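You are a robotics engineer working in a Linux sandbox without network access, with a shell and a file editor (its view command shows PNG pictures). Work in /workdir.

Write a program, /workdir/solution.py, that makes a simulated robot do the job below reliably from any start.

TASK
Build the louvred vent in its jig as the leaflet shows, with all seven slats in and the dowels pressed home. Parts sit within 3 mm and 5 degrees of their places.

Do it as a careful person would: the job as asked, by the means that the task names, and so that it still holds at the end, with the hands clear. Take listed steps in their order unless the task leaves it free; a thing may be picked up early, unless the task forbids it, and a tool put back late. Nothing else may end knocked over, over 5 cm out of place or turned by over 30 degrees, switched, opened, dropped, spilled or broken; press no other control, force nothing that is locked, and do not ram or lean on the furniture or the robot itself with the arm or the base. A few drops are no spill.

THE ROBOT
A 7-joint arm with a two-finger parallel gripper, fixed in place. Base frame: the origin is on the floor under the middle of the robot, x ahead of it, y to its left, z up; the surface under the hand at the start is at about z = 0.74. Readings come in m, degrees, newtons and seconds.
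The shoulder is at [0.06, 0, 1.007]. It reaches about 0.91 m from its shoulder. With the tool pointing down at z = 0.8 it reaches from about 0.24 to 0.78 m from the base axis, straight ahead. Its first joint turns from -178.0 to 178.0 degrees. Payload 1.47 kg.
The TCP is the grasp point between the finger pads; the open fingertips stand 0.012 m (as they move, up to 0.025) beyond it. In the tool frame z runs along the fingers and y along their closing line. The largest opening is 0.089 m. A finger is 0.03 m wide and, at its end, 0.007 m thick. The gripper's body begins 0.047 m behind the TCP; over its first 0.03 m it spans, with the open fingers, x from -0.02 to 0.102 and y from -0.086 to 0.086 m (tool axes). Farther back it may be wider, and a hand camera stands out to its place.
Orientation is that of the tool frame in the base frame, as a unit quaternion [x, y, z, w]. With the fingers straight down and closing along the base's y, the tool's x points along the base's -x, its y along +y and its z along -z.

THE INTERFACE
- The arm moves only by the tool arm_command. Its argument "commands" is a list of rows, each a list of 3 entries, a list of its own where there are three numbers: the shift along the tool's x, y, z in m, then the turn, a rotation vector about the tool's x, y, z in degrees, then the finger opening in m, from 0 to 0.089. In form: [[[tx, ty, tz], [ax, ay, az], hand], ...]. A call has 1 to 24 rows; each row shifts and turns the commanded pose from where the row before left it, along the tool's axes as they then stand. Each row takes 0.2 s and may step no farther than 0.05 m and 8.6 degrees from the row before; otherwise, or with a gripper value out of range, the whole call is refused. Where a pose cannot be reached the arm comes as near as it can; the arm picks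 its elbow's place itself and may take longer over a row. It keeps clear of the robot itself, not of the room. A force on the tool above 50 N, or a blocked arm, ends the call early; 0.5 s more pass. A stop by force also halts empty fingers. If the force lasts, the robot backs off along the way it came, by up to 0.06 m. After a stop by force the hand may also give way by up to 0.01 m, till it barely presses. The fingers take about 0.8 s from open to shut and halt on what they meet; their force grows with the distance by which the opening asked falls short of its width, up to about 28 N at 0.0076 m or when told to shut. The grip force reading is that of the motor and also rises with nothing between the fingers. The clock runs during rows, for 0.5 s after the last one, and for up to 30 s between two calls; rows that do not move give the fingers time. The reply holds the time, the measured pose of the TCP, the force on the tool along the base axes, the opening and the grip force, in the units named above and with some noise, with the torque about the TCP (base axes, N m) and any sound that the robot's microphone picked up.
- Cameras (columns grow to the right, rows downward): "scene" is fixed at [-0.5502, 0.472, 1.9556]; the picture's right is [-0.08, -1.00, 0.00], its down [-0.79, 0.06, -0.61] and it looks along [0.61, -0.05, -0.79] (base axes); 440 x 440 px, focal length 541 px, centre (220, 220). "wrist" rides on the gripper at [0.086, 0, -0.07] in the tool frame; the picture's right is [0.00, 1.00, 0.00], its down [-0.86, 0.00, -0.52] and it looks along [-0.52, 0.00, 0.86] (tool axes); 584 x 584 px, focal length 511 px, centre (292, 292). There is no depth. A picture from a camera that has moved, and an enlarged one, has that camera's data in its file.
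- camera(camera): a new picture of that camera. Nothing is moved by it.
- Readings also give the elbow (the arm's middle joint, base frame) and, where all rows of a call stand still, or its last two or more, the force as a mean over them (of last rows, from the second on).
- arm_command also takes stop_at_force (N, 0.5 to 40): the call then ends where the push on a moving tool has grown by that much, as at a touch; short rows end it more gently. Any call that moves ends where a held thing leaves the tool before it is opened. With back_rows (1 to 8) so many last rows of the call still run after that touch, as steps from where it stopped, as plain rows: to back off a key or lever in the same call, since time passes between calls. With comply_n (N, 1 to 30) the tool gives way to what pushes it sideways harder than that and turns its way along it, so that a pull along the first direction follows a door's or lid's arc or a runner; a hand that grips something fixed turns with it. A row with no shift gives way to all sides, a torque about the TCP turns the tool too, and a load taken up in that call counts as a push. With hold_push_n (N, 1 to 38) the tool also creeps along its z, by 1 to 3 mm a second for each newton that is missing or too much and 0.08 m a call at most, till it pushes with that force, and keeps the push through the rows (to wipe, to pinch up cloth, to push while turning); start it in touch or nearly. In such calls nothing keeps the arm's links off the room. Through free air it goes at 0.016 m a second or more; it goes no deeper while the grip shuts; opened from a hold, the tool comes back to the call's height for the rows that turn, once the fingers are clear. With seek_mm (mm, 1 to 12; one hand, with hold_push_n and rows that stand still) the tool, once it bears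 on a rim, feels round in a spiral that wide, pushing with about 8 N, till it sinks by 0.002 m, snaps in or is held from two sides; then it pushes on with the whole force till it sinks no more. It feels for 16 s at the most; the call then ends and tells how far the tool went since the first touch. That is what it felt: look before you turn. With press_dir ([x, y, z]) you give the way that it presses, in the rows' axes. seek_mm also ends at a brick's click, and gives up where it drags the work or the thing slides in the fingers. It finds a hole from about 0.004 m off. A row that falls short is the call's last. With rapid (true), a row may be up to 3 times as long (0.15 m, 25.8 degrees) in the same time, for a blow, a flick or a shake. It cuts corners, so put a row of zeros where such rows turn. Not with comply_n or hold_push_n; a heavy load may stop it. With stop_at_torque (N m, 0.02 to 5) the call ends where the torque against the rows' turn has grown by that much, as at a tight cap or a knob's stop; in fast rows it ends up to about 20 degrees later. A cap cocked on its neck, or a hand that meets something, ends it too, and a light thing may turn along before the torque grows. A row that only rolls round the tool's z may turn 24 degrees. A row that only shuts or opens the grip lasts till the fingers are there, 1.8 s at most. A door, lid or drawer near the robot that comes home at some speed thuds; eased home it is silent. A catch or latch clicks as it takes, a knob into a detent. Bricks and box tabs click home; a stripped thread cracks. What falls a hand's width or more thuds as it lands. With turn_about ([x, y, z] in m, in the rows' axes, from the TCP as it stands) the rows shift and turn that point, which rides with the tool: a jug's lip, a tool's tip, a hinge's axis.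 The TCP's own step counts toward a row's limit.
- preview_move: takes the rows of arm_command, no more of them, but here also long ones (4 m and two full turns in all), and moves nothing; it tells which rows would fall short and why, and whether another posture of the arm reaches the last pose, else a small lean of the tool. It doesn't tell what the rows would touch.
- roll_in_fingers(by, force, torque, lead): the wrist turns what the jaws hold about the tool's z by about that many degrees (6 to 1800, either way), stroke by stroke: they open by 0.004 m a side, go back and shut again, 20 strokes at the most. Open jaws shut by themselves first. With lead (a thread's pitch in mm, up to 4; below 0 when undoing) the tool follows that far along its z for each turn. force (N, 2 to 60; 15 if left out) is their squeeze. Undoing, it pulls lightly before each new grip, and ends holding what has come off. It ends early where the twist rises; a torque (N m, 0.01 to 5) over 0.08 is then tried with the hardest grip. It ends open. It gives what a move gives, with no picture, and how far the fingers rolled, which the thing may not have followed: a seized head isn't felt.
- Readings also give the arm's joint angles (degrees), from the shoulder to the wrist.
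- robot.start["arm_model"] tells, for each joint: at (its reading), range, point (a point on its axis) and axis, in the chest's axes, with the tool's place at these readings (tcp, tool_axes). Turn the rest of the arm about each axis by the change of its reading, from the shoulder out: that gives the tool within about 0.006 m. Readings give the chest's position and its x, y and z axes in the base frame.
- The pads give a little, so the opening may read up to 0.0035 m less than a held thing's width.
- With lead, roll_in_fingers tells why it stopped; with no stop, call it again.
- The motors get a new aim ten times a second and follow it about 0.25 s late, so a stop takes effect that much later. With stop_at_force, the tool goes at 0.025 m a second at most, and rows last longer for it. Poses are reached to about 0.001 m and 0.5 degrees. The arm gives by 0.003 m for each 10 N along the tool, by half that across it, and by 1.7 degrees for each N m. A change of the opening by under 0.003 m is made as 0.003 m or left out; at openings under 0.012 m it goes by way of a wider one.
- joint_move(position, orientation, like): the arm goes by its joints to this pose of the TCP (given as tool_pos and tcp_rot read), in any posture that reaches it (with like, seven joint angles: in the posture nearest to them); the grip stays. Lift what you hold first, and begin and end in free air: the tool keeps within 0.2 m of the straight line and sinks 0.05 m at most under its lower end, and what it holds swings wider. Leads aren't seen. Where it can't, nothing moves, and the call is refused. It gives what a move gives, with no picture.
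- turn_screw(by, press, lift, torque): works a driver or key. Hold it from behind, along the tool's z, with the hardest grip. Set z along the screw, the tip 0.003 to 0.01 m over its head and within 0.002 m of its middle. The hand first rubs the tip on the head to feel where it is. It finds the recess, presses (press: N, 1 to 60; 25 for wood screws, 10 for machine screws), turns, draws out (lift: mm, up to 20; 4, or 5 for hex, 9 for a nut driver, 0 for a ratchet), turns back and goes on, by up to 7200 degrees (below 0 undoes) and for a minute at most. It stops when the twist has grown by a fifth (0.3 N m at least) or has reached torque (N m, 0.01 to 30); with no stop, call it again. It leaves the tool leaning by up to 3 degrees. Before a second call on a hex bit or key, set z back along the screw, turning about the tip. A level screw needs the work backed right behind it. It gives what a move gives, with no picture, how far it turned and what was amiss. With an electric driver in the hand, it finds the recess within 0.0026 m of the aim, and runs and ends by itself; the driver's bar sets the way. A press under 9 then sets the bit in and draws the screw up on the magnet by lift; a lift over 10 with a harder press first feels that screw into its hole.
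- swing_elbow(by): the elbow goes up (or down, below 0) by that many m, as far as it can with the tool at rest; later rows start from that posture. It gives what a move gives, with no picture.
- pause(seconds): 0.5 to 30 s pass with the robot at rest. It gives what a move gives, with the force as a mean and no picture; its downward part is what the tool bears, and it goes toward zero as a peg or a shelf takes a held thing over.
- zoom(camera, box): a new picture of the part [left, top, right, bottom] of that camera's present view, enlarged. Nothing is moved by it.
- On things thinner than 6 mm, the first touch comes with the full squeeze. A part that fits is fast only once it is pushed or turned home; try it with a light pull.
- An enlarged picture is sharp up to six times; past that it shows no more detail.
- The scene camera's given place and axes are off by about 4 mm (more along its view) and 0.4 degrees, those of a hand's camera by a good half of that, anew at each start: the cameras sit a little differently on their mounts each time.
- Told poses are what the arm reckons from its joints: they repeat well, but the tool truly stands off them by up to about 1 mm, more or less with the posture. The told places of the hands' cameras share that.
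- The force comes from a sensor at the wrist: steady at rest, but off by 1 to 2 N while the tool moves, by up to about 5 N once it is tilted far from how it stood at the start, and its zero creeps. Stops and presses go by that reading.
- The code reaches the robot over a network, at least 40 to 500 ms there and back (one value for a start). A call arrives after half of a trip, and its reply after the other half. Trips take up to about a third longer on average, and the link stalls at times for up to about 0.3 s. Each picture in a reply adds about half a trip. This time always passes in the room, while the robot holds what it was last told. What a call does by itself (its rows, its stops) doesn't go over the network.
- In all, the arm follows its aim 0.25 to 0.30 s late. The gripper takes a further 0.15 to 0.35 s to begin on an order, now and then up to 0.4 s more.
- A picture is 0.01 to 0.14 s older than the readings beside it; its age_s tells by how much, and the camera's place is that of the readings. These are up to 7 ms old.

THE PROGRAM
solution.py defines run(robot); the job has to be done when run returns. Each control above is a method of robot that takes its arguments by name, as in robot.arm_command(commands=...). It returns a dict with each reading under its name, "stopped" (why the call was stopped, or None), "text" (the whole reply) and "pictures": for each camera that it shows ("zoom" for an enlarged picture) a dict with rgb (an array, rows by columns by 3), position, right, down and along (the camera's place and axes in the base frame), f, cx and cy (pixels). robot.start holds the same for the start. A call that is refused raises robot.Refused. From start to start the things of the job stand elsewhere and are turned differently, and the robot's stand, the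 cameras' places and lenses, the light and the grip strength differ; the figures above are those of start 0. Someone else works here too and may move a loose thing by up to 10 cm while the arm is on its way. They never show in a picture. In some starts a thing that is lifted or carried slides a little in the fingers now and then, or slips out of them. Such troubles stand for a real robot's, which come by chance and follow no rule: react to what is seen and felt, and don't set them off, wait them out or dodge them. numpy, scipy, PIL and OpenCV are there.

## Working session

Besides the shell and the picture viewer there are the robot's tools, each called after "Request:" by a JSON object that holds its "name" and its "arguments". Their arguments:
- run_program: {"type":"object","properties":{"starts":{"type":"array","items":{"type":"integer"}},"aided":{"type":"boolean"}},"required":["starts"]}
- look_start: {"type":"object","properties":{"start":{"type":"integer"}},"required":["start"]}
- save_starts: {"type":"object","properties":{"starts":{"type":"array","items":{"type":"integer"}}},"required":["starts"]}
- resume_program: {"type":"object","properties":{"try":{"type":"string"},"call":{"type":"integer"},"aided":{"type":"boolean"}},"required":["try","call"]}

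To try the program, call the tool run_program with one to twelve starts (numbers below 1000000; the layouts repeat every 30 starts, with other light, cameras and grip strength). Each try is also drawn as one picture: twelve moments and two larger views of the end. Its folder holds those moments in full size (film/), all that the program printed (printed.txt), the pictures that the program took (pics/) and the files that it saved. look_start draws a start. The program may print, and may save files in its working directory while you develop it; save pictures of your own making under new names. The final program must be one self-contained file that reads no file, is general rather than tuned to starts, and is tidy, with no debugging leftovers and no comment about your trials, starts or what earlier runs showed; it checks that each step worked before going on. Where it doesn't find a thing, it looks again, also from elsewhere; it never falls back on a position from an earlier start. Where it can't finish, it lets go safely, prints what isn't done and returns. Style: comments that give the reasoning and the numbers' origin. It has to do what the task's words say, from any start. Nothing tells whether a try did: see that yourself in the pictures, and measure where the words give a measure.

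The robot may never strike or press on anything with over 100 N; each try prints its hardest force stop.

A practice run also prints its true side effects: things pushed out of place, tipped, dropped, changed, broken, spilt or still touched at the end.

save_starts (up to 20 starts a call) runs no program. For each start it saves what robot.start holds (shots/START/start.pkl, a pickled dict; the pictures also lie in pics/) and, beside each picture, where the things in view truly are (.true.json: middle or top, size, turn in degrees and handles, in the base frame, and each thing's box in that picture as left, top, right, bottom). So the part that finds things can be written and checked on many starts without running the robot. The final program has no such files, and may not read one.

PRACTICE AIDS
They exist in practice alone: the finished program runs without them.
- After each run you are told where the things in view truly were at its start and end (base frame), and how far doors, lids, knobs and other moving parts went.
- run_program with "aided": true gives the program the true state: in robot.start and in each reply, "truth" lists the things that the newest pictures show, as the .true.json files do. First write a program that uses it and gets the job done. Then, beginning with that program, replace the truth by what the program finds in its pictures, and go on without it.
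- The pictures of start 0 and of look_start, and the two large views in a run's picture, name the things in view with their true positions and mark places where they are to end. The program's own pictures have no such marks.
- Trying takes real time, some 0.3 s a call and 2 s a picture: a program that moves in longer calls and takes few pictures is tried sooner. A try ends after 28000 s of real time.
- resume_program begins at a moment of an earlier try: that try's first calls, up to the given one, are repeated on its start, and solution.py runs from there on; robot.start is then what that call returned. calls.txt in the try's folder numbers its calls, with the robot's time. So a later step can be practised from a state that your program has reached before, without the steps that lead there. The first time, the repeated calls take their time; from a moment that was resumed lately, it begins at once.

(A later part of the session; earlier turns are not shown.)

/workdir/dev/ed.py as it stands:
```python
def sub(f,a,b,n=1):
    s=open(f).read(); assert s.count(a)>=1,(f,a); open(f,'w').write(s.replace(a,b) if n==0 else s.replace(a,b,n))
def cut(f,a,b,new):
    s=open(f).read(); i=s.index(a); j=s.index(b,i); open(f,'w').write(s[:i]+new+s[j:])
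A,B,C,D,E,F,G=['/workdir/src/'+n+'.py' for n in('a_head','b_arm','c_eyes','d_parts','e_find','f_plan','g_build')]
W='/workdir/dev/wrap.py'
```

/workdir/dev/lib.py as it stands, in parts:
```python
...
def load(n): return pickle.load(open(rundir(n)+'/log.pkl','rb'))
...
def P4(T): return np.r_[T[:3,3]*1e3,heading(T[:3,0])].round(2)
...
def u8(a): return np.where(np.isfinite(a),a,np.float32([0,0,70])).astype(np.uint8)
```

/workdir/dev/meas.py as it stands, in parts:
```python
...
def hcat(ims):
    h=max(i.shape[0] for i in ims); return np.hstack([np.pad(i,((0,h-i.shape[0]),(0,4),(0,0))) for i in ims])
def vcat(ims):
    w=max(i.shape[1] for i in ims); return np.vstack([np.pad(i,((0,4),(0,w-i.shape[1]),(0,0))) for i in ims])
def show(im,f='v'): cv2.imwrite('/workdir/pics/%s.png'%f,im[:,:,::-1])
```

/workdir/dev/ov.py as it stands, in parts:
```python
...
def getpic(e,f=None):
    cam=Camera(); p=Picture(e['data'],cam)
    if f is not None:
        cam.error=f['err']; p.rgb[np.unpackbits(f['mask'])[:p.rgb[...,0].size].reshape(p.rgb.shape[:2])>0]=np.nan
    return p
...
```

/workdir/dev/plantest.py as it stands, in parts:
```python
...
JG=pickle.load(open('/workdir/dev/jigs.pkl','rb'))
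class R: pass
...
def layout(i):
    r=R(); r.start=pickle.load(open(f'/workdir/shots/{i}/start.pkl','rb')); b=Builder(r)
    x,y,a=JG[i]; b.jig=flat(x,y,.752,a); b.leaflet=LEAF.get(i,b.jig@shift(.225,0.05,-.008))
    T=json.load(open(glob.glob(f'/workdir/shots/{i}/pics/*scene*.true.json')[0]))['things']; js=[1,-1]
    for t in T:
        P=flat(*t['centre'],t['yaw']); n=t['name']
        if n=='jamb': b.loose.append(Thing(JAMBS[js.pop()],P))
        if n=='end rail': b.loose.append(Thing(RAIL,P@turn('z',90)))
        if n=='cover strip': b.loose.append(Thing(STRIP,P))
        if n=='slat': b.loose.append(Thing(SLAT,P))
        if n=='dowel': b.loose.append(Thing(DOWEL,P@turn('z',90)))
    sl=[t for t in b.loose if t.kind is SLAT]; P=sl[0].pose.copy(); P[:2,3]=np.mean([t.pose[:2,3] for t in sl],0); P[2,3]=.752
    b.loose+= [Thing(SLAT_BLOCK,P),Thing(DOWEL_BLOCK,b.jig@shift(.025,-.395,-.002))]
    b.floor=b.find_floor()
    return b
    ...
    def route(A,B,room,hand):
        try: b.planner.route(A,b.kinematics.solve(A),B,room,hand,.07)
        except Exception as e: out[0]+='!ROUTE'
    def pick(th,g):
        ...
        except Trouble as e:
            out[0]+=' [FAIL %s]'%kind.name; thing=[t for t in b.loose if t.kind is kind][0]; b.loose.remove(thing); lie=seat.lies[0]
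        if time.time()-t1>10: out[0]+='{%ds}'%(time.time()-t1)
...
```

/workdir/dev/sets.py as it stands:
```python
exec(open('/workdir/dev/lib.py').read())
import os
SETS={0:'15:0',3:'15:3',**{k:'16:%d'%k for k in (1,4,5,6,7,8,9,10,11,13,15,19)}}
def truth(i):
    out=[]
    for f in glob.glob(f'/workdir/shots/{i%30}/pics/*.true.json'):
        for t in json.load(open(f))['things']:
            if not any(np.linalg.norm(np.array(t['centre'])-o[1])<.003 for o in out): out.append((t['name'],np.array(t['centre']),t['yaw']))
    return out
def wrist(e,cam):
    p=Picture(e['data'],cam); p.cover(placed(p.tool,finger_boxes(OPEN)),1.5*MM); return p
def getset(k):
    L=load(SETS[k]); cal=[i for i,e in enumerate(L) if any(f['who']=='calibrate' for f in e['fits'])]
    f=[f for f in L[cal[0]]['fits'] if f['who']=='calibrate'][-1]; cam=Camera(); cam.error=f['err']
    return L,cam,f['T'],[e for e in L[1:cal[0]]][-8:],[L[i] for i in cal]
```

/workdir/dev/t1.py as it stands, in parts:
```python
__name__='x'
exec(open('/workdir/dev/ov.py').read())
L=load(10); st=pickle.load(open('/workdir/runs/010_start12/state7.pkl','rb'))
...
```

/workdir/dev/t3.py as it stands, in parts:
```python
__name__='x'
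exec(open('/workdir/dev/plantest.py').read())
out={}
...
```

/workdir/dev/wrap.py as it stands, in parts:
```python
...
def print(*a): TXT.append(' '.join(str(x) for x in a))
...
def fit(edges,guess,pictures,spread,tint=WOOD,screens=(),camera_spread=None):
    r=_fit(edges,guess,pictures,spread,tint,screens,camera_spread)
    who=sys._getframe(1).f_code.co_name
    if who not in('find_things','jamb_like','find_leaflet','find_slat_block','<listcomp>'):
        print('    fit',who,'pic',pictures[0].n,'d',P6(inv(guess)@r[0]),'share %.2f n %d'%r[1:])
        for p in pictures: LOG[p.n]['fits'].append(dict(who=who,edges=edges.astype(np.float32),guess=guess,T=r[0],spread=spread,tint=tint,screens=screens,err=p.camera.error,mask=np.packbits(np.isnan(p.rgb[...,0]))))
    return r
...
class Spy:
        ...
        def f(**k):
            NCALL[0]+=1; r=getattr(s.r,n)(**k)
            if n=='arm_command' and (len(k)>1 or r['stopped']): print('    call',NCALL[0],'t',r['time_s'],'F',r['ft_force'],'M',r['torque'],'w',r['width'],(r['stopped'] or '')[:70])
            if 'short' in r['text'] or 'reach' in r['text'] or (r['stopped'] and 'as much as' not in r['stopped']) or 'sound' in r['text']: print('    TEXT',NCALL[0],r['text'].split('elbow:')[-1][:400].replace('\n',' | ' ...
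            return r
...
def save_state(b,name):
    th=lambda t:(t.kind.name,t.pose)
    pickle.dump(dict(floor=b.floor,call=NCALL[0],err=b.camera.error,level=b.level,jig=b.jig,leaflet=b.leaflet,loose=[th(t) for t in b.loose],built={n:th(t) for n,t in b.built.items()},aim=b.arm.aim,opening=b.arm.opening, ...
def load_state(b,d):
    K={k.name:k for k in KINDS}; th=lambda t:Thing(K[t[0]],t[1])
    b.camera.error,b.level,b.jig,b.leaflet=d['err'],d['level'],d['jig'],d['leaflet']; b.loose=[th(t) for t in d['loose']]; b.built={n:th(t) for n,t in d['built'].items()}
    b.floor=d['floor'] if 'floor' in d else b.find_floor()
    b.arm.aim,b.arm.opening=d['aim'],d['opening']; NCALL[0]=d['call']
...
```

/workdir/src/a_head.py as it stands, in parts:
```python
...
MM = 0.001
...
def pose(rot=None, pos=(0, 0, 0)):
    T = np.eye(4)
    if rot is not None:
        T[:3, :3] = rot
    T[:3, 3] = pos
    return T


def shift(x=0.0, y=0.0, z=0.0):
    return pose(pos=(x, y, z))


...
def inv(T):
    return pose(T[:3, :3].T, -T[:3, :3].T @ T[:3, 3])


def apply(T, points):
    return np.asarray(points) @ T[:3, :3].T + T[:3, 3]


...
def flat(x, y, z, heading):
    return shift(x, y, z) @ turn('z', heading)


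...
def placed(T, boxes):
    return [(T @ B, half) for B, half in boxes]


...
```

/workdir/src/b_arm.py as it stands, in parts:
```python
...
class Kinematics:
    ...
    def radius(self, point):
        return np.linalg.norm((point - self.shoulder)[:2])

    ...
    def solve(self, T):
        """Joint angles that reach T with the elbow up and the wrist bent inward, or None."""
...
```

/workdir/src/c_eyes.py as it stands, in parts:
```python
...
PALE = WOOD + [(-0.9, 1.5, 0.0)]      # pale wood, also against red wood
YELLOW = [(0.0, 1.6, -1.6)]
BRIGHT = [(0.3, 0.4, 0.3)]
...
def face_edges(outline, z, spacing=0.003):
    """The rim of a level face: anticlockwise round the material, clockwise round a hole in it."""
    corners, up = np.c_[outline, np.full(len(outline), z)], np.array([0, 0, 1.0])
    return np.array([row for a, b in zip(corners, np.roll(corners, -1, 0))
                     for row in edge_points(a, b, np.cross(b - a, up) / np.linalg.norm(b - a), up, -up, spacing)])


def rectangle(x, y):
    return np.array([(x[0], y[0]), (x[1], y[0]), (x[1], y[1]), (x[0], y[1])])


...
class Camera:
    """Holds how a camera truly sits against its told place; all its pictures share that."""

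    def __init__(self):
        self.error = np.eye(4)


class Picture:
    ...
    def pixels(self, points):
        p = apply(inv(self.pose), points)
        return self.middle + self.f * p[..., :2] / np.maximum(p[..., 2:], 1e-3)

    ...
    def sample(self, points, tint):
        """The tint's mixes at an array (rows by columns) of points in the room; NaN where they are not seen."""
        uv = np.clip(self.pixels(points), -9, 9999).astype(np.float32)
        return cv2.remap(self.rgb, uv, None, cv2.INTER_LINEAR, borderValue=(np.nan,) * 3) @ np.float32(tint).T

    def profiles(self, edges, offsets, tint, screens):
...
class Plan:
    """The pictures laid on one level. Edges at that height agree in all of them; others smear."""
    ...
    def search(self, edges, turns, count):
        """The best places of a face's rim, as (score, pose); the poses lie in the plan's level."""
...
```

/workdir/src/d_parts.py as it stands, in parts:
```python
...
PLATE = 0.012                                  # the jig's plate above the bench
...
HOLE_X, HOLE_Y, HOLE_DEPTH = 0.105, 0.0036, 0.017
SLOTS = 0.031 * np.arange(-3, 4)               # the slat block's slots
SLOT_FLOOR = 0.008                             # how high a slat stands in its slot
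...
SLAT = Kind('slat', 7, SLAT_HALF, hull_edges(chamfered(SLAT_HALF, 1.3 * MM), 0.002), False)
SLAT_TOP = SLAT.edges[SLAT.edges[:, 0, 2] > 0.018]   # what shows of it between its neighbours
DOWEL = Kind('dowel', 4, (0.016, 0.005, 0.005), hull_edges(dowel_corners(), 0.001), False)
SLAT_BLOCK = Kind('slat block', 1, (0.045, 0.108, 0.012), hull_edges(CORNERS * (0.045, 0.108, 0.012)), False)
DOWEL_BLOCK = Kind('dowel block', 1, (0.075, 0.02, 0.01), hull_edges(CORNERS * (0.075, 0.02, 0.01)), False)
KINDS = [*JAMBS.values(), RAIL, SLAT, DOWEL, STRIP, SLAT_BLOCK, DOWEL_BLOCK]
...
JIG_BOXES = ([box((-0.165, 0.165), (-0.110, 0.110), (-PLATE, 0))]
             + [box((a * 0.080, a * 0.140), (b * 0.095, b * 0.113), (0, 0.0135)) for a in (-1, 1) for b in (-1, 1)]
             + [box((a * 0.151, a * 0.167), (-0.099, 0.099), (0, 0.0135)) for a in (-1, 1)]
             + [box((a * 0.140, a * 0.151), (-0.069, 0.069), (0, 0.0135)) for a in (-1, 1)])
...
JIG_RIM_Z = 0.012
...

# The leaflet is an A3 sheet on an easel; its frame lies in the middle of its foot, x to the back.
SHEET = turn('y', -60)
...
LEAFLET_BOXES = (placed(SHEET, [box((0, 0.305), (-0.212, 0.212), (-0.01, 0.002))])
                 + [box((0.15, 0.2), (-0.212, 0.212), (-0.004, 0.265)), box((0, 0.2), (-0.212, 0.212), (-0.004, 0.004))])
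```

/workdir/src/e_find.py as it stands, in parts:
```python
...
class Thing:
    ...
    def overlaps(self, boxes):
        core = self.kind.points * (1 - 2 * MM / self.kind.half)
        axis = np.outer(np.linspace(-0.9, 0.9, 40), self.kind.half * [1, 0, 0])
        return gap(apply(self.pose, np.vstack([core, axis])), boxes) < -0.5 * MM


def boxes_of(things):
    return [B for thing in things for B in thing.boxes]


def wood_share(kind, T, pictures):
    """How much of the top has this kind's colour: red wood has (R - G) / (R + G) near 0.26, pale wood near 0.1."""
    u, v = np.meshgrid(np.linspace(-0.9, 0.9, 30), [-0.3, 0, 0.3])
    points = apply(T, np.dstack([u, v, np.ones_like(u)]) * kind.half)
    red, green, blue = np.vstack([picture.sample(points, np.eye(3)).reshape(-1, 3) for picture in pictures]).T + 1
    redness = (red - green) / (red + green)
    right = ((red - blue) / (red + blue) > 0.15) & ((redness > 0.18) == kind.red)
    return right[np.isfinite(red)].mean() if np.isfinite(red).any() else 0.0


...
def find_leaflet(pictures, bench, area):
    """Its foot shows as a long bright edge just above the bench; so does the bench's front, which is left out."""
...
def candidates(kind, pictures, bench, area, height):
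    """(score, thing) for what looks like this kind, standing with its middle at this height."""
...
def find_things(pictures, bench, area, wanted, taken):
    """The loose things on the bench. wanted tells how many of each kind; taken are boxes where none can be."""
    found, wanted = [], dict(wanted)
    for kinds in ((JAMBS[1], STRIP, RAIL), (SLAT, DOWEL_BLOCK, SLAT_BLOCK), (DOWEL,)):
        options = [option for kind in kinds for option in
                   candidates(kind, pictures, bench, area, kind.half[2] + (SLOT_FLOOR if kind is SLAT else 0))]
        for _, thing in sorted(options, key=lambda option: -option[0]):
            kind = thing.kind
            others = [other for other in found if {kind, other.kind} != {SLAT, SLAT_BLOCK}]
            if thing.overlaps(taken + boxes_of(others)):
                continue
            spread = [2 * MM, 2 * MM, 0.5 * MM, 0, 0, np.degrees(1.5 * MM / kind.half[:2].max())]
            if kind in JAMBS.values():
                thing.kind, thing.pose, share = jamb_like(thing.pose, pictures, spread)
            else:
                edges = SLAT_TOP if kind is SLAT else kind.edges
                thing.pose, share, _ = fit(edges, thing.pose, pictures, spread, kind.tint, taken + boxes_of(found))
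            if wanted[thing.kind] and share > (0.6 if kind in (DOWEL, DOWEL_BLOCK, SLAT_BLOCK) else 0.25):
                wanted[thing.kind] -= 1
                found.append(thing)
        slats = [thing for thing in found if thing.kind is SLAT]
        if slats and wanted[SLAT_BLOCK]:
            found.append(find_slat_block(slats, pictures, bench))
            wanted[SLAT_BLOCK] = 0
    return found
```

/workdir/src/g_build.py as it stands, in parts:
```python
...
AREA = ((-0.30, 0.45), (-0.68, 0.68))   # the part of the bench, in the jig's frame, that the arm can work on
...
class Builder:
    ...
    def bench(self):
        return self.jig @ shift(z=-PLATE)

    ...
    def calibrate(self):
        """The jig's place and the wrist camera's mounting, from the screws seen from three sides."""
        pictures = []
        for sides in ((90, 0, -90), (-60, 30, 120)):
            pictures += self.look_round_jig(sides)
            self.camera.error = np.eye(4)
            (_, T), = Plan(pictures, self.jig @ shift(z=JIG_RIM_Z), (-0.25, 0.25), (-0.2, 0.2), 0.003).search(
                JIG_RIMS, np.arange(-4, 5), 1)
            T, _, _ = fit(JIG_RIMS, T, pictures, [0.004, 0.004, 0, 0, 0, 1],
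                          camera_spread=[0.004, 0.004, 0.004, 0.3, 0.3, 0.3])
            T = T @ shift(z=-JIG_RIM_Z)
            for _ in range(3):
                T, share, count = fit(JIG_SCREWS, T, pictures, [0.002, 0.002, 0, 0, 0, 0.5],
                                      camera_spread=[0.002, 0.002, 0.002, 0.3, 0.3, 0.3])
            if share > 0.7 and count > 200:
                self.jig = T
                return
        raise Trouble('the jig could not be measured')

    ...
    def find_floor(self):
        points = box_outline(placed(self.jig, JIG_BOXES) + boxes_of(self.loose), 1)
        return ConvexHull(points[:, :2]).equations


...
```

```bash
cd /workdir; export OMP_NUM_THREADS=1 OPENBLAS_NUM_THREADS=1; cat > dev/e2.py <<'EOF'
exec(open('/workdir/dev/ed.py').read())
sub(C,'''    """Holds how a camera truly sits against its told place; all its pictures share that."""

    def __init__(self):
        self.error = np.eye(4)
''','''    """Holds how a camera truly sits against its told place, and the gains that undo its colour cast."""

    def __init__(self):
        self.error, self.gain = np.eye(4), np.ones(3)
''')
sub(C,"borderValue=(np.nan,) * 3) @ np.float32(tint).T","borderValue=(np.nan,) * 3) @ np.float32(\n            tint * self.camera.gain).T")
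sub(D,"# The leaflet is an A3","JIG_WOOD = np.array([205, 180, 135])   # the end stops' colour, to which the pictures are balanced\n\n# The leaflet is an A3")
sub(G,'''            T = T @ shift(z=-JIG_RIM_Z)
            for _ in range(3):''','''            T = T @ shift(z=-JIG_RIM_Z)
            stops = apply(T, [[(x, y, 0.0135) for y in np.linspace(-0.06, 0.06, 25)] for x in (-0.159, 0.159)])
            colours = np.vstack([picture.sample(stops, np.eye(3)).reshape(-1, 3) for picture in pictures])
            self.camera.gain *= JIG_WOOD / np.nanmedian(colours, 0)
            for _ in range(3):''')
sub(G,"share > 0.7 and count > 200","share > 0.5 and count > 150")
sub(E,"red wood has (R - G) / (R + G) near 0.26, pale wood near 0.1.","(R - G) / (R + G) is 0.21 to 0.24 in red wood, 0.06 to 0.16 in pale.")
sub(E,"(redness > 0.18)","(redness > 0.185)")
sub(W,"err=p.camera.error,","err=p.camera.error,gain=p.camera.gain.copy(),")
sub(W,"err=b.camera.error,","err=b.camera.error,gain=b.camera.gain,")
sub(W,"    b.floor=d['floor']","    b.camera.gain=d['gain']; b.floor=d['floor']")
sub('/workdir/dev/ov.py',"cam.error=f['err'];","cam.error=f['err']; cam.gain=f.get('gain',np.ones(3));")
sub('/workdir/dev/sets.py',"    return L,cam,f['T'],","""    stops=apply(f['T'],[[(x,y,0.0135) for y in np.linspace(-0.06,0.06,25)] for x in (-0.159,0.159)])
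    cam.gain*=JIG_WOOD/np.nanmedian(np.vstack([wrist(L[i],cam).sample(stops,np.eye(3)).reshape(-1,3) for i in cal]),0)
    return L,cam,f['T'],""")
EOF
python dev/e2.py; cat > dev/t5.py <<'EOF'
exec(open('/workdir/dev/sets.py').read())
for k in eval(sys.argv[1]):
    L,cam,jig,sv,cal=getset(k); pics=[wrist(e,cam) for e in sv]; bench=jig@shift(z=-PLATE); tr=truth(k)
    kind=SLAT; half=kind.half; rim=face_edges(rectangle((-half[0],half[0]),(-half[1],half[1])),0,.002)
    plan=Plan(pics,bench@shift(z=.058-.0007),*AREA,.002,kind.tint); out=[]
    for sc,T in plan.search(rim,np.arange(0,180,2.6),16):
        d=min((np.linalg.norm(c[:2]-T[:2,3]) for n,c,y in tr if n=='slat'))
        out.append('%.2f%s'%(sc,'*' if d<.004 else '(%d)'%(d*1e3)))
    print(k,*out)
EOF
python dev/t5.py '[0,1,3,4,5,6,7]' 2>&1 > /tmp/a.txt & python dev/t5.py '[8,9,10,11,13,15,19]' > /tmp/b.txt; wait; cat /tmp/a.txt /tmp/b.txt
```

```text
0 0.75* 0.74* 0.74* 0.73* 0.72* 0.72* 0.67* 0.57(852) 0.57(852) 0.57(853) 0.56(852) 0.56(854) 0.54(853) 0.53(698) 0.52(860) 0.52(862)
1 0.76* 0.75* 0.73* 0.73* 0.73* 0.70* 0.68* 0.68(12) 0.65(879) 0.65(883) 0.64(887) 0.64(850) 0.64(867) 0.64(851) 0.62(24) 0.59(31)
3 0.61(854) 0.60(854) 0.60(885) 0.59(855) 0.57(852) 0.49(152) 0.49* 0.49(780) 0.48(408) 0.48* 0.47(408) 0.47(159) 0.47* 0.47(146) 0.47* 0.46(124)
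4 0.81* 0.80* 0.77* 0.76* 0.75* 0.74* 0.71* 0.59(856) 0.58(638) 0.57(642) 0.57(55) 0.57(71) 0.56(852) 0.56(850) 0.56(636) 0.56(847)
5 0.81* 0.78* 0.78* 0.77* 0.77* 0.76* 0.76* 0.61(871) 0.61(868) 0.55(840) 0.54(831) 0.54(830) 0.54(831) 0.53(829) 0.51(51) 0.50(835)
6 0.79* 0.79* 0.78* 0.78* 0.75* 0.75(10) 0.74(11) 0.74* 0.72* 0.66(28) 0.61(853) 0.61(861) 0.61(851) 0.61(855) 0.61(858) 0.60(833)
7 0.77* 0.77* 0.76* 0.75* 0.75* 0.74* 0.70* 0.58(830) 0.57(875) 0.48(401) 0.47(400) 0.46(626) 0.46(742) 0.46(702) 0.46(605) 0.46(703)
8 0.84* 0.84* 0.81* 0.81* 0.78* 0.77* 0.77* 0.69(879) 0.61(879) 0.59(872) 0.57(882) 0.57(881) 0.55(37) 0.46(344) 0.46(100) 0.45(193)
9 0.81* 0.80* 0.79* 0.76* 0.75* 0.73* 0.72* 0.65(19) 0.57(861) 0.56(857) 0.56(851) 0.56(853) 0.56(855) 0.55(839) 0.55(845) 0.55(836)
10 0.73* 0.70* 0.70* 0.69* 0.69(7) 0.69* 0.68(15) 0.66* 0.66* 0.61(833) 0.55(818) 0.55(812) 0.55(815) 0.54(723) 0.54(822) 0.54(825)
11 0.77* 0.75* 0.74* 0.72* 0.71* 0.70* 0.69(17) 0.67* 0.66(15) 0.60(21) 0.52(807) 0.52(642) 0.50(641) 0.50(589) 0.50(642) 0.50(642)
13 0.80* 0.78* 0.78* 0.77* 0.75* 0.75* 0.71* 0.66(34) 0.65(24) 0.59(854) 0.53(668) 0.53(670) 0.52(657) 0.52(667) 0.52(673) 0.51(660)
15 0.78* 0.76* 0.74* 0.74* 0.73* 0.72* 0.69* 0.59(22) 0.55(617) 0.54(621) 0.54(613) 0.54(625) 0.54(609) 0.51(631) 0.51(805) 0.49(657)
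19 0.80* 0.77* 0.75* 0.74* 0.74* 0.72* 0.69* 0.58(861) 0.52(859) 0.50(669) 0.49(671) 0.49(74) 0.49(866) 0.49(865) 0.48(681) 0.48(43)
```

```bash
cd /workdir; export OMP_NUM_THREADS=1 OPENBLAS_NUM_THREADS=1; cat > dev/t5.py <<'EOF'
exec(open('/workdir/dev/sets.py').read())
for k in eval(sys.argv[1]):
  L,cam,jig,sv,cal=getset(k); pics=[wrist(e,cam) for e in sv]; bench=jig@shift(z=-PLATE); tr=truth(k); out=[]
  for tint in [(1,0,-1),(.9,0,-.6),(.7,.1,-.35),(.4,.3,-.2),(.3,.2,0)]:
    kind=SLAT; half=kind.half; rim=face_edges(rectangle((-half[0],half[0]),(-half[1],half[1])),0,.002)
    plan=Plan(pics,bench@shift(z=.058-.0007),(-.2,.3),(-.5,0),.002,[tint]); t=[];f=[0]
    for sc,T in plan.search(rim,np.arange(70,110,2.6),30):
        d=min((np.linalg.norm(c[:2]-T[:2,3]) for n,c,y in tr if n=='slat')); lat=min(abs(apply(inv(T),c)[1]) for n,c,y in tr if n=='slat')
        if d<.004: t.append(sc)
        elif lat>.003: f.append(sc)
    out.append('%d %.2f/%.2f'%(len(t),min(t),max(f)))
  print(k,*out,sep=' | ')
EOF
python dev/t5.py '[0,1,3,4,5,6,7]' 2>&1 > /tmp/a.txt & python dev/t5.py '[8,9,10,11,13,15,19]' > /tmp/b.txt; wait; cat /tmp/a.txt /tmp/b.txt
```

```text
0 | 7 0.68/0.47 | 7 0.83/0.44 | 7 0.84/0.40 | 7 0.82/0.39 | 7 0.78/0.39
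1 | 7 0.69/0.47 | 7 0.85/0.45 | 7 0.88/0.42 | 7 0.86/0.38 | 7 0.81/0.36
3 | 7 0.35/0.48 | 7 0.66/0.45 | 7 0.73/0.39 | 7 0.74/0.39 | 7 0.70/0.38
4 | 7 0.72/0.49 | 7 0.85/0.45 | 7 0.87/0.42 | 7 0.84/0.39 | 7 0.79/0.39
5 | 7 0.74/0.49 | 7 0.87/0.47 | 7 0.88/0.44 | 7 0.85/0.38 | 7 0.80/0.36
6 | 7 0.72/0.41 | 7 0.84/0.41 | 7 0.85/0.40 | 7 0.83/0.38 | 7 0.79/0.35
7 | 7 0.70/0.45 | 7 0.84/0.44 | 7 0.86/0.40 | 7 0.84/0.33 | 7 0.79/0.35
8 | 7 0.76/0.46 | 7 0.88/0.43 | 7 0.89/0.41 | 7 0.87/0.35 | 7 0.83/0.29
9 | 7 0.71/0.46 | 7 0.80/0.43 | 7 0.80/0.40 | 7 0.77/0.36 | 7 0.72/0.33
10 | 7 0.65/0.48 | 7 0.75/0.45 | 7 0.76/0.43 | 7 0.73/0.47 | 7 0.68/0.46
11 | 7 0.65/0.44 | 7 0.82/0.42 | 7 0.83/0.42 | 7 0.80/0.40 | 7 0.76/0.38
13 | 7 0.72/0.48 | 7 0.85/0.45 | 7 0.87/0.48 | 7 0.85/0.50 | 7 0.82/0.49
15 | 7 0.67/0.47 | 7 0.82/0.44 | 7 0.84/0.38 | 7 0.81/0.39 | 7 0.77/0.39
19 | 7 0.68/0.49 | 7 0.85/0.47 | 7 0.88/0.42 | 7 0.87/0.38 | 7 0.83/0.33
```

```bash
cd /workdir; export OMP_NUM_THREADS=1 OPENBLAS_NUM_THREADS=1; cat > dev/e2.py <<'EOF'
exec(open('/workdir/dev/ed.py').read())
sub(C,"YELLOW = [","LIT = [(0.7, 0.1, -0.35)]              # the lit top of a slat, even where the picture is overexposed\nYELLOW = [")
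sub(D,"SLAT_TOP = ","SLAT.tint = LIT + PALE\nSLAT_TOP = ")
EOF
python dev/e2.py; cat > dev/t5.py <<'EOF'
exec(open('/workdir/dev/sets.py').read())
for k in eval(sys.argv[1]):
  L,cam,jig,sv,cal=getset(k); pics=[wrist(e,cam) for e in sv]; bench=jig@shift(z=-PLATE); tr=truth(k); out=[]
  t0=time.time(); leaf=find_leaflet(pics,bench,AREA)
  taken=placed(jig,JIG_BOXES)+(placed(leaf,LEAFLET_BOXES) if leaf is not None else [])
  th=find_things(pics,bench,AREA,{kd:kd.count for kd in KINDS},taken); t1=time.time()-t0
  errs={}
  for n,c,y in tr:
      m=[np.linalg.norm(t.pose[:2,3]-c[:2]) for t in th if n in t.kind.name]
      if m: errs[n]=max(errs.get(n,0),min(m))
  print(k,'leaf',leaf is not None,'n',len(th),'missing',[kd.name for kd in KINDS if sum(t.kind is kd for t in th)<kd.count],{n:round(float(e)*1e3,1) for n,e in errs.items()},'%.0fs'%t1)
  pickle.dump(dict(jig=jig,leaflet=leaf,loose=[(t.kind.name,t.pose) for t in th]),open(f'/workdir/dev/lay{k}.pkl','wb'))
  others=[t for t in th if t.kind is not DOWEL]
  for sc,t in candidates(DOWEL,pics,bench,AREA,.005):
      if t.overlaps(taken+boxes_of(others)): continue
      T,sh,n=fit(DOWEL.edges,t.pose,pics,[2*MM,2*MM,.5*MM,0,0,5.4],PALE,taken+boxes_of(others)); out.append('%.2f/%.2f/%.2f'%(sc,sh,wood_share(DOWEL,T,pics)))
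  print('    ',*out[:8])
EOF
python dev/t5.py '[0,1,3,4,5,6,7]' 2>&1 > /tmp/a.txt & python dev/t5.py '[8,9,10,11,13,15,19]' > /tmp/b.txt; wait; cat /tmp/a.txt /tmp/b.txt
```

```text
0 leaf True n 19 missing [] {'jamb': 0.4, 'end rail': 0.9, 'cover strip': 0.8, 'slat': 1.0, 'dowel': 0.4} 8s
     0.90/0.99/1.00 0.88/0.98/1.00 0.84/1.00/1.00 0.84/0.97/1.00 0.51/0.30/0.96 0.50/0.32/0.96 0.50/0.31/0.93 0.49/0.30/0.93
1 leaf True n 19 missing [] {'jamb': 0.6, 'end rail': 0.9, 'cover strip': 0.9, 'slat': 2.5, 'dowel': 0.7} 7s
     0.90/0.99/0.99 0.89/0.98/1.00 0.88/1.00/1.00 0.88/0.97/1.00 0.52/0.38/0.97 0.52/0.41/0.94 0.51/0.38/0.93 0.50/0.23/0.99
3 leaf True n 17 missing ['slat'] {'jamb': 1.8, 'end rail': 1.2, 'cover strip': 2.6, 'slat': 31.3, 'dowel': 1.4} 7s
     0.90/0.92/0.98 0.89/0.88/1.00 0.88/0.95/1.00 0.86/0.84/1.00 0.52/0.51/0.92 0.52/0.60/0.92 0.51/0.58/0.94 0.50/0.39/0.93
4 leaf True n 19 missing [] {'jamb': 1.8, 'end rail': 2.3, 'cover strip': 2.5, 'slat': 2.3, 'dowel': 1.9} 7s
     0.91/0.99/1.00 0.88/0.97/1.00 0.88/0.92/1.00 0.86/0.86/1.00 0.68/0.53/1.00 0.59/0.24/1.00 0.51/0.38/0.93 0.51/0.44/0.93
5 leaf True n 19 missing [] {'jamb': 1.4, 'end rail': 2.6, 'cover strip': 0.7, 'slat': 1.6, 'dowel': 1.1} 7s
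     0.90/0.88/1.00 0.88/0.86/1.00 0.88/1.00/1.00 0.87/0.93/1.00 0.57/0.09/1.00 0.52/0.36/0.91 0.47/0.45/0.93 0.47/0.50/0.93
6 leaf True n 19 missing [] {'jamb': 0.8, 'end rail': 1.0, 'cover strip': 1.2, 'slat': 1.6, 'dowel': 1.3} 7s
     0.91/0.95/1.00 0.89/1.00/1.00 0.88/1.00/1.00 0.86/0.98/1.00 0.50/0.23/0.83 0.49/0.46/0.94 0.49/0.46/0.92 0.49/0.46/0.96
7 leaf True n 19 missing [] {'jamb': 1.4, 'end rail': 0.7, 'cover strip': 1.4, 'slat': 1.6} 7s
     0.90/1.00/1.00 0.87/0.91/1.00 0.86/0.94/0.98 0.84/1.00/1.00 0.50/0.40/0.90 0.50/0.44/0.90 0.50/0.41/0.90 0.49/0.23/0.86
8 leaf True n 19 missing [] {'jamb': 1.1, 'end rail': 1.5, 'cover strip': 1.5, 'slat': 1.5, 'dowel': 1.7} 7s
     0.91/1.00/1.00 0.91/0.96/1.00 0.89/1.00/1.00 0.87/0.95/1.00 0.55/0.39/0.96 0.53/0.53/0.87 0.53/0.35/0.96 0.53/0.51/0.89
9 leaf True n 19 missing [] {'jamb': 1.7, 'end rail': 2.3, 'cover strip': 2.3, 'slat': 2.2, 'dowel': 1.7} 7s
     0.89/0.96/1.00 0.89/0.85/1.00 0.88/1.00/1.00 0.87/0.99/1.00 0.45/0.44/0.96
10 leaf True n 18 missing ['dowel'] {'jamb': 1.0, 'end rail': 2.0, 'cover strip': 0.7, 'slat': 2.5, 'dowel': 293.5} 8s
     0.90/1.00/1.00 0.89/0.91/1.00 0.86/0.72/0.98 0.78/0.58/0.96 0.49/0.23/0.85
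11 leaf True n 19 missing [] {'jamb': 1.4, 'end rail': 0.8, 'cover strip': 0.6, 'slat': 1.1, 'dowel': 1.4} 12s
     0.89/0.96/1.00 0.88/1.00/1.00 0.87/0.96/1.00 0.87/0.96/1.00 0.56/0.18/0.93 0.49/0.13/0.89
13 leaf True n 19 missing [] {'jamb': 0.5, 'end rail': 1.0, 'cover strip': 1.1, 'slat': 0.9, 'dowel': 0.8} 7s
     0.91/1.00/1.00 0.90/0.98/1.00 0.89/0.96/1.00 0.89/0.88/1.00 0.66/0.52/1.00 0.50/0.49/0.93
15 leaf True n 19 missing [] {'jamb': 1.6, 'end rail': 0.6, 'cover strip': 1.4, 'slat': 0.9, 'dowel': 0.7} 11s
     0.90/0.99/1.00 0.89/1.00/1.00 0.88/1.00/1.00 0.85/1.00/1.00 0.55/0.00/0.92 0.50/0.24/0.91
19 leaf True n 19 missing [] {'jamb': 0.6, 'end rail': 2.0, 'cover strip': 0.5, 'slat': 2.4, 'dowel': 0.5} 7s
     0.88/1.00/0.99 0.88/0.96/1.00 0.87/0.99/1.00 0.86/0.92/1.00 0.49/0.41/0.87 0.49/0.42/0.86 0.48/0.48/0.87
```

```bash
cd /workdir; export OMP_NUM_THREADS=1 OPENBLAS_NUM_THREADS=1; cat > dev/t6.py <<'EOF'
exec(open('/workdir/dev/sets.py').read())
L,cam,jig,sv,cal=getset(3); pics=[wrist(e,cam) for e in sv]; bench=jig@shift(z=-PLATE)
tr=truth(3)
for n,c,y in tr:
    if n=='slat':
        T=flat(*c,y); print(wood_share(SLAT,T,pics),fit(SLAT_TOP,T,pics,[.002,.002,.0005,0,0,1],SLAT.tint)[1:])
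ims=[pics[i].rgb for i in range(8)]
c=[t for t in tr if t[0]=='slat'][3][1]
out=[]
for p in pics:
    u,v=p.pixels(c)
    if 50<u<530 and 0<v<500: out.append(cv2.resize(u8(cv2.getRectSubPix(u8(p.rgb),(300,300),(float(u),float(v))).astype(np.float32)),None,fx=1.5,fy=1.5))
L,cam,jig,sv,cal=getset(10); pics=[wrist(e,cam) for e in sv]
for c in ([.268,-.049,.745],[.284,-.341,.745]):
  for p in pics:
    u,v=p.pixels(np.array(c))
    if 0<u<584 and 0<v<584 and len(out)<8: out.append(cv2.resize(u8(cv2.getRectSubPix(u8(p.rgb),(90,90),(float(u),float(v))).astype(np.float32)),None,fx=5,fy=5))
show(vcat([hcat(out[:4]),hcat(out[4:])]))
EOF
python dev/t6.py
```

```text
0.8594771241830066 (np.float64(0.6829268292682927), 168)
0.726027397260274 (np.float64(0.6439393939393939), 170)
0.9482758620689655 (np.float64(0.6455223880597015), 173)
0.9577464788732394 (np.float64(0.6546184738955824), 163)
0.926829268292683 (np.float64(0.8011049723756906), 145)
0.78125 (np.float64(0.7810650887573964), 132)
0.9934640522875817 (np.float64(0.7518796992481203), 100)
```

View /workdir/pics/v.png

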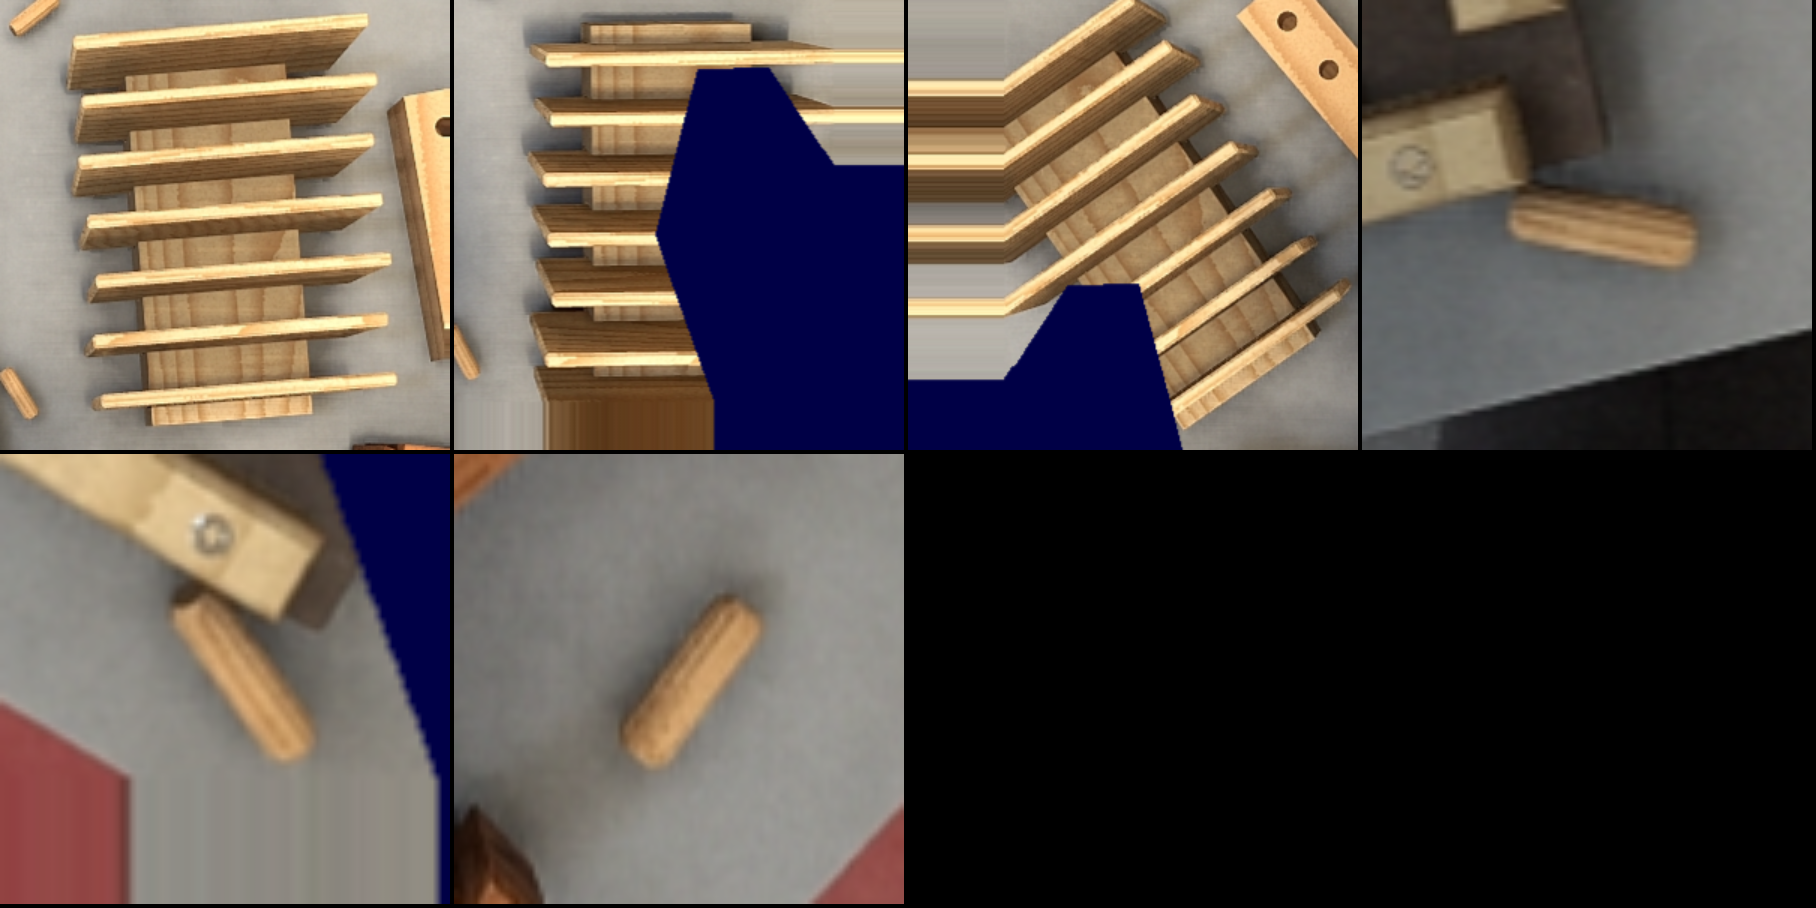

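```bash
cd /workdir; export OMP_NUM_THREADS=1 OPENBLAS_NUM_THREADS=1; cat > dev/e2.py <<'EOF'
exec(open('/workdir/dev/ed.py').read())
sub(E,"    return right[np.isfinite(red)]","    right |= red > 250 * pictures[0].camera.gain[0]   # overexposed, so the colour does not tell\n    return right[np.isfinite(red)]")
sub(E,"for _, thing in sorted(options","for score, thing in sorted(options")
sub(E,"share > (0.6 if kind in (DOWEL, DOWEL_BLOCK, SLAT_BLOCK) else 0.25):","score + share > (1.3 if kind in (DOWEL, DOWEL_BLOCK, SLAT_BLOCK) else 0.9):")
EOF
python dev/e2.py; cat > dev/t5.py <<'EOF'
exec(open('/workdir/dev/sets.py').read())
src=open('/workdir/src/e_find.py').read().replace("            if wanted[thing.kind] and","            REC.append((thing.kind.name.split()[-1] if 'block' not in thing.kind.name else thing.kind.name,wanted[thing.kind]>0,score,share))\n            if wanted[thing.kind] and"); exec(src)
for k in eval(sys.argv[1]):
  REC=[]
  L,cam,jig,sv,cal=getset(k); pics=[wrist(e,cam) for e in sv]; bench=jig@shift(z=-PLATE); tr=truth(k); out=[]
  leaf=find_leaflet(pics,bench,AREA)
  taken=placed(jig,JIG_BOXES)+(placed(leaf,LEAFLET_BOXES) if leaf is not None else [])
  th=find_things(pics,bench,AREA,{kd:kd.count for kd in KINDS},taken)
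  e=max(min([np.linalg.norm(t.pose[:2,3]-c[:2]) for t in th if n in t.kind.name] or [0]) for n,c,y in tr)
  pickle.dump(dict(jig=jig,leaflet=leaf,loose=[(t.kind.name,t.pose) for t in th]),open(f'/workdir/dev/lay{k}.pkl','wb'))
  for n in('jamb','strip','rail','slat','dowel','dowel block','slat block'):
      f=lambda w,fn:'%.2f+%.2f'%fn([r[2:] for r in REC if r[0]==n and r[1]==w] or [(0,0)],key=sum)
      out.append(n[:2]+' '+f(True,min)+'/'+f(False,max))
  print(k,len(th),'%.1f'%(e*1e3),*out)
EOF
python dev/t5.py '[0,1,3,4,5,6,7]' 2>&1 > /tmp/a.txt & python dev/t5.py '[8,9,10,11,13,15,19]' > /tmp/b.txt; wait; cat /tmp/a.txt /tmp/b.txt | sed 's/0\././g'
```

```text
0 19 1.0 ja .71+.79/.42+.28 st .94+.72/.44+.34 ra .77+.71/.50+.30 sl .83+.90/.00+.00 do .84+.97/.50+.32 do .94+.99/.00+.00 sl .00+.00/.00+.00
1 19 2.5 ja .78+.84/.45+.23 st .93+.81/.47+.31 ra .86+.70/.48+.26 sl .86+.75/.00+.00 do .88+.97/.49+.48 do .94+.91/.00+.00 sl .00+.00/.00+.00
3 19 5.7 ja .72+.71/.43+.26 st .93+.74/.46+.32 ra .78+.79/.50+.29 sl .79+.66/.00+.00 do .86+.85/.52+.60 do .93+.62/.00+.00 sl .00+.00/.00+.00
4 19 2.5 ja .80+.79/.00+.00 st .95+.78/.00+.00 ra .84+.75/.51+.31 sl .89+.96/.00+.00 do .86+.86/.68+.53 do .94+.90/.00+.00 sl .51+.65/.00+.00
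5 19 2.6 ja .80+.78/.46+.28 st .91+.77/.47+.31 ra .89+.61/.49+.30 sl .92+.73/.00+.00 do .88+.86/.47+.50 do .95+.74/.00+.00 sl .00+.00/.00+.00
6 19 1.6 ja .74+.90/.00+.00 st .92+.85/.44+.32 ra .63+.77/.47+.29 sl .90+.73/.00+.00 do .86+.98/.49+.46 do .94+.98/.00+.00 sl .00+.00/.00+.00
7 19 1.6 ja .72+.74/.00+.00 st .94+.78/.42+.36 ra .78+.51/.44+.30 sl .89+.79/.00+.00 do .87+.91/.50+.44 do .91+.81/.00+.00 sl .00+.00/.00+.00
8 19 1.7 ja .80+.76/.00+.00 st .96+.71/.44+.35 ra .89+.66/.49+.31 sl .93+.90/.00+.00 do .87+.95/.52+.55 do .95+.88/.00+.00 sl .47+.58/.00+.00
9 19 2.3 ja .89+.65/.45+.23 st .95+.84/.47+.31 ra .87+.81/.00+.00 sl .92+.72/.00+.00 do .89+.85/.45+.44 do .96+1.00/.00+.00 sl .00+.00/.00+.00
10 19 2.8 ja .74+.65/.48+.24 st .91+.59/.46+.28 ra .75+.46/.49+.24 sl .86+.54/.00+.00 do .78+.58/.49+.23 do .92+.62/.00+.00 sl .00+.00/.00+.00
11 19 1.4 ja .76+.92/.47+.25 st .92+1.00/.47+.31 ra .65+.75/.49+.27 sl .90+.83/.00+.00 do .87+.96/.56+.18 do .94+.98/.00+.00 sl .00+.00/.00+.00
13 19 1.1 ja .75+.95/.45+.26 st .95+.89/.46+.32 ra .80+.91/.49+.28 sl .91+.67/.00+.00 do .89+.88/.66+.53 do .95+1.00/.00+.00 sl .00+.00/.00+.00
15 19 1.6 ja .76+.97/.47+.24 st .92+.85/.48+.28 ra .82+.85/.50+.27 sl .86+.96/.00+.00 do .85+1.00/.50+.24 do .93+.99/.00+.00 sl .00+.00/.00+.00
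19 19 2.4 ja .76+.90/.47+.26 st .95+.88/.46+.32 ra .81+.86/.46+.27 sl .87+.71/.00+.00 do .86+.92/.48+.48 do .93+.97/.00+.00 sl .00+.00/.00+.00
```

```bash
cd /workdir; export OMP_NUM_THREADS=1 OPENBLAS_NUM_THREADS=1; cat > dev/e2.py <<'EOF'
exec(open('/workdir/dev/ed.py').read())
sub(E,"            if wanted[thing.kind] and score + share > (1.3 if kind in (DOWEL, DOWEL_BLOCK, SLAT_BLOCK) else 0.9):","            # Look-alikes reach 0.8 among the red things and 1.2 among the pale; the real ones 1.2 and 1.35 or more.\n            if wanted[thing.kind] and score + share > (1.0 if kind.red else 1.28):")
P='/workdir/dev/plantest.py'
sub(P,"    x,y,a=JG[i];","""    import os
    if os.path.exists(f'/workdir/dev/lay{i}.pkl'):
        d=pickle.load(open(f'/workdir/dev/lay{i}.pkl','rb')); K={k.name:k for k in KINDS}
        b.jig,b.leaflet,b.loose=d['jig'],d['leaflet'],[Thing(K[n],T) for n,T in d['loose']]; b.floor=b.find_floor(); return b
    x,y,a=JG[i];""")
sub(P,"b.planner.route(A,b.kinematics.solve(A),B,room,hand,.07)","b.planner.route((A,b.kinematics.solve(A)),(B,b.kinematics.solve(B)),room,hand,.07)")
sub(P,"out[0]+='!ROUTE'","out[0]+='!ROUTE'+type(e).__name__[:3]")
sub(P,"out[0]+=' [FAIL %s]'%kind.name; thing=[t for t in b.loose if t.kind is kind][0];","thing=[t for t in b.loose if t.kind is kind][0]; out[0]+=' [FAIL %s %s r=%d]'%(kind.name,P4(inv(b.jig)@thing.pose).round(),b.kinematics.radius(thing.pose[:3,3])*1e3);")
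EOF
python dev/e2.py; python dev/plantest.py 'range(0,10)' > /tmp/a.txt 2>&1 & python dev/plantest.py 'range(10,20)' > /tmp/b.txt 2>&1; wait; cat /tmp/a.txt /tmp/b.txt | sed 's/j0\/0 j0\/0//; s/ s0\/12//g; s/  */ /g' | cut -c1-420
```

```text
0 r15/0 r15/0 s40/0(20) s30/0(29) s30/0(29) s30/0(29) s30/0(29) s30/0(29) s30/0(29) o55/7(11) o55/7(11) [st 0e] o60/7(11) [st 0] o60/7(11) t0/40 t0/65 11
1 r15/0 r15/0 s15/0(22) s15/0(29) s15/0(29) s15/0(29) s15/0(29) s15/0(29) s15/0(29) o55/7(11) o63/7(9) o55/7(11) [st 0] o60/7(9) t0/65 [rake] t0/40 7
2 r15/0 r15/0 s50/0(18) s50/0(28) s40/0(28) s30/0(29) s30/0(29) s30/0(29) s30/0(29) [st 0] o60/7(11) t0/40 t0/40 6
3 r15/0 r15/0 s40/0(20) s30/0(29) s30/0(29) s30/0(29) s30/0(29) s30/0(29) s30/0(29) o55/7(11) o55/7(11) [st 0e] o60/7(11) [st 0] o60/7(11) t0/40 [rake] t0/40 11
4 r15/0 r15/0 s40/0(20) s30/0(29) s30/0(29) s30/0(29) s30/0(29) s30/0(29) s30/0(29) [FAIL dowel [ 222. -275. -7. 137.] r=714]{31s} [FAIL dowel [ 280. -217. -7. 13.] r=754]{20s} [FAIL dowel [-111. -180. -7. 123.] r=368]{20s} [FAIL dowel [-196. -217. -7. 112.] r=308]{10s} t0/40 t0/65 86
5 r15/0 r15/0 s15/0(22) s15/0(29) s15/0(29) s15/0(29) s15/0(29) s15/0(29) s15/0(29) o60/7(11) [st 0] o60/7(11) [st 0] o60/7(11) [st 0] o60/7(11) t15/22 t15/22 13
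6 r15/0 r15/0 s30/0(20) s30/0(29) s30/0(29) s30/0(29) s30/0(29) s30/0(29) s15/0(29) o55/7(11) o60/7(11) o55/7(11) [st 0] o60/7(11) t0/40 t0/40 7
7 r15/0 r15/0 s50/0(18) s50/0(28) s40/0(28) s40/0(28) s30/0(29) s30/0(29) s30/0(29) o60/7(11)!ROUTETro o60/7(11)!ROUTETro [st 0e] o60/7(11) [FAIL dowel [ 201. -440. -7. 142.] r=731] t0/40 t0/40 9
8 r15/0 r15/0 s30/0(20) s30/0(29) s30/0(29) s30/0(29) s30/0(29) s30/0(29) [FAIL slat [ 200. -274. 21. 89.] r=740] o60/7(11) o60/7(11) o55/7(11) [st 30] o60/7(11) t0/40 t15/22 7
9 r15/0 r15/0(23) s15/0(29) s15/0(29) s15/0(29) s15/0(29) s15/0(29) s15/0(29) o63/7(11) [st 33e] o60/7(9) [FAIL dowel [ 242. -321. -7. 0.] r=757] [FAIL dowel [ 146. -132. -7. 114.] r=655] t15/22 [st 30] t0/40 10
10 r30/0 r15/0 s50/0(18) s50/0(28) s40/0(28) s30/0(29) s30/0(29) s30/0(29) s30/0(29) [st 0e] o60/7(11) [st 0e] o60/7(11) [st 0e] o60/7(11) [FAIL dowel [-184. -110. -7. 68.] r=213] t0/40 t0/40 15
11 r12/35 r15/0(23)(29)(29)(29) s15/0(29) s15/0(29) s15/0(29) o55/7(11) o60/7(9) o60/7(11)!ROUTETro [st 30] o60/7(9) [st 30] t15/22 [rake] t0/65 9
12 r15/0 r15/0 s50/0(18) s50/0(28) s40/0(28) s40/0(28) s30/0(29) s30/0(29) s30/0(29) o60/7(11) o60/7(9) [st 0] o60/7(11) t0/40 t0/40 7
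13 r15/0 r0/15 s15/0(22) s30/0(29) s30/0(29) s30/0(29) s30/0(29) s15/0(29) s15/0(29) o60/7(11) o55/7(5) [st 0] o60/7(11) [st 0e] o60/7(9) t15/22 [st 30] t0/40 13
14 j0/30 j0/0 r12/35 [st 15] r15/0 s15/0(22) s15/0(29) s15/0(29) s15/0(29) s15/0(29) s15/0(29) s15/0(29) o60/7(11) [st 0e] o60/7(9) t0/40 t0/90 10
15 r15/0 r15/0(23)(29)(29)(29) s15/0(29) s15/0(29) s15/0(29) o60/7(11) o60/7(9) o55/7(11) [st 0] o60/7(9) t30/8 [FAIL cover strip [ 58. 435. -5. 174.] r=855] 7
16 j0/0 j0/90 r15/0 r15/0 s30/0(20) s30/0(29) s30/0(29) s30/0(29) s30/0(29) s30/0(29) s15/0(29) o60/7(11) o60/7(9) [st 30] o60/7(11) t0/40 t0/40 8
17 r15/0 r15/0 s30/0(20) s30/0(29) s15/0(29) s15/0(29) s15/0(29) s15/0(29) s15/0(29) o60/7(11) o60/7(9) [st 0] o60/7(11) t0/40 [st 30] t0/40 9
18 r15/0 r15/0 s40/0(20) s30/0(29) s30/0(29) s30/0(29) s30/0(29) s30/0(29) s30/0(29) o55/7(11) o55/7(11) [st 0] o60/7(11) t0/40 t0/40 8
19 r15/0 r15/0 s15/0(22) s15/0(29) s15/0(29) s15/0(29) s15/0(29) s15/0(29) s15/0(29) o55/7(11) o55/7(5) [st 0e] o60/7(11) [st 33e] o60/7(9) t15/22 [st 30] t0/40 13
```

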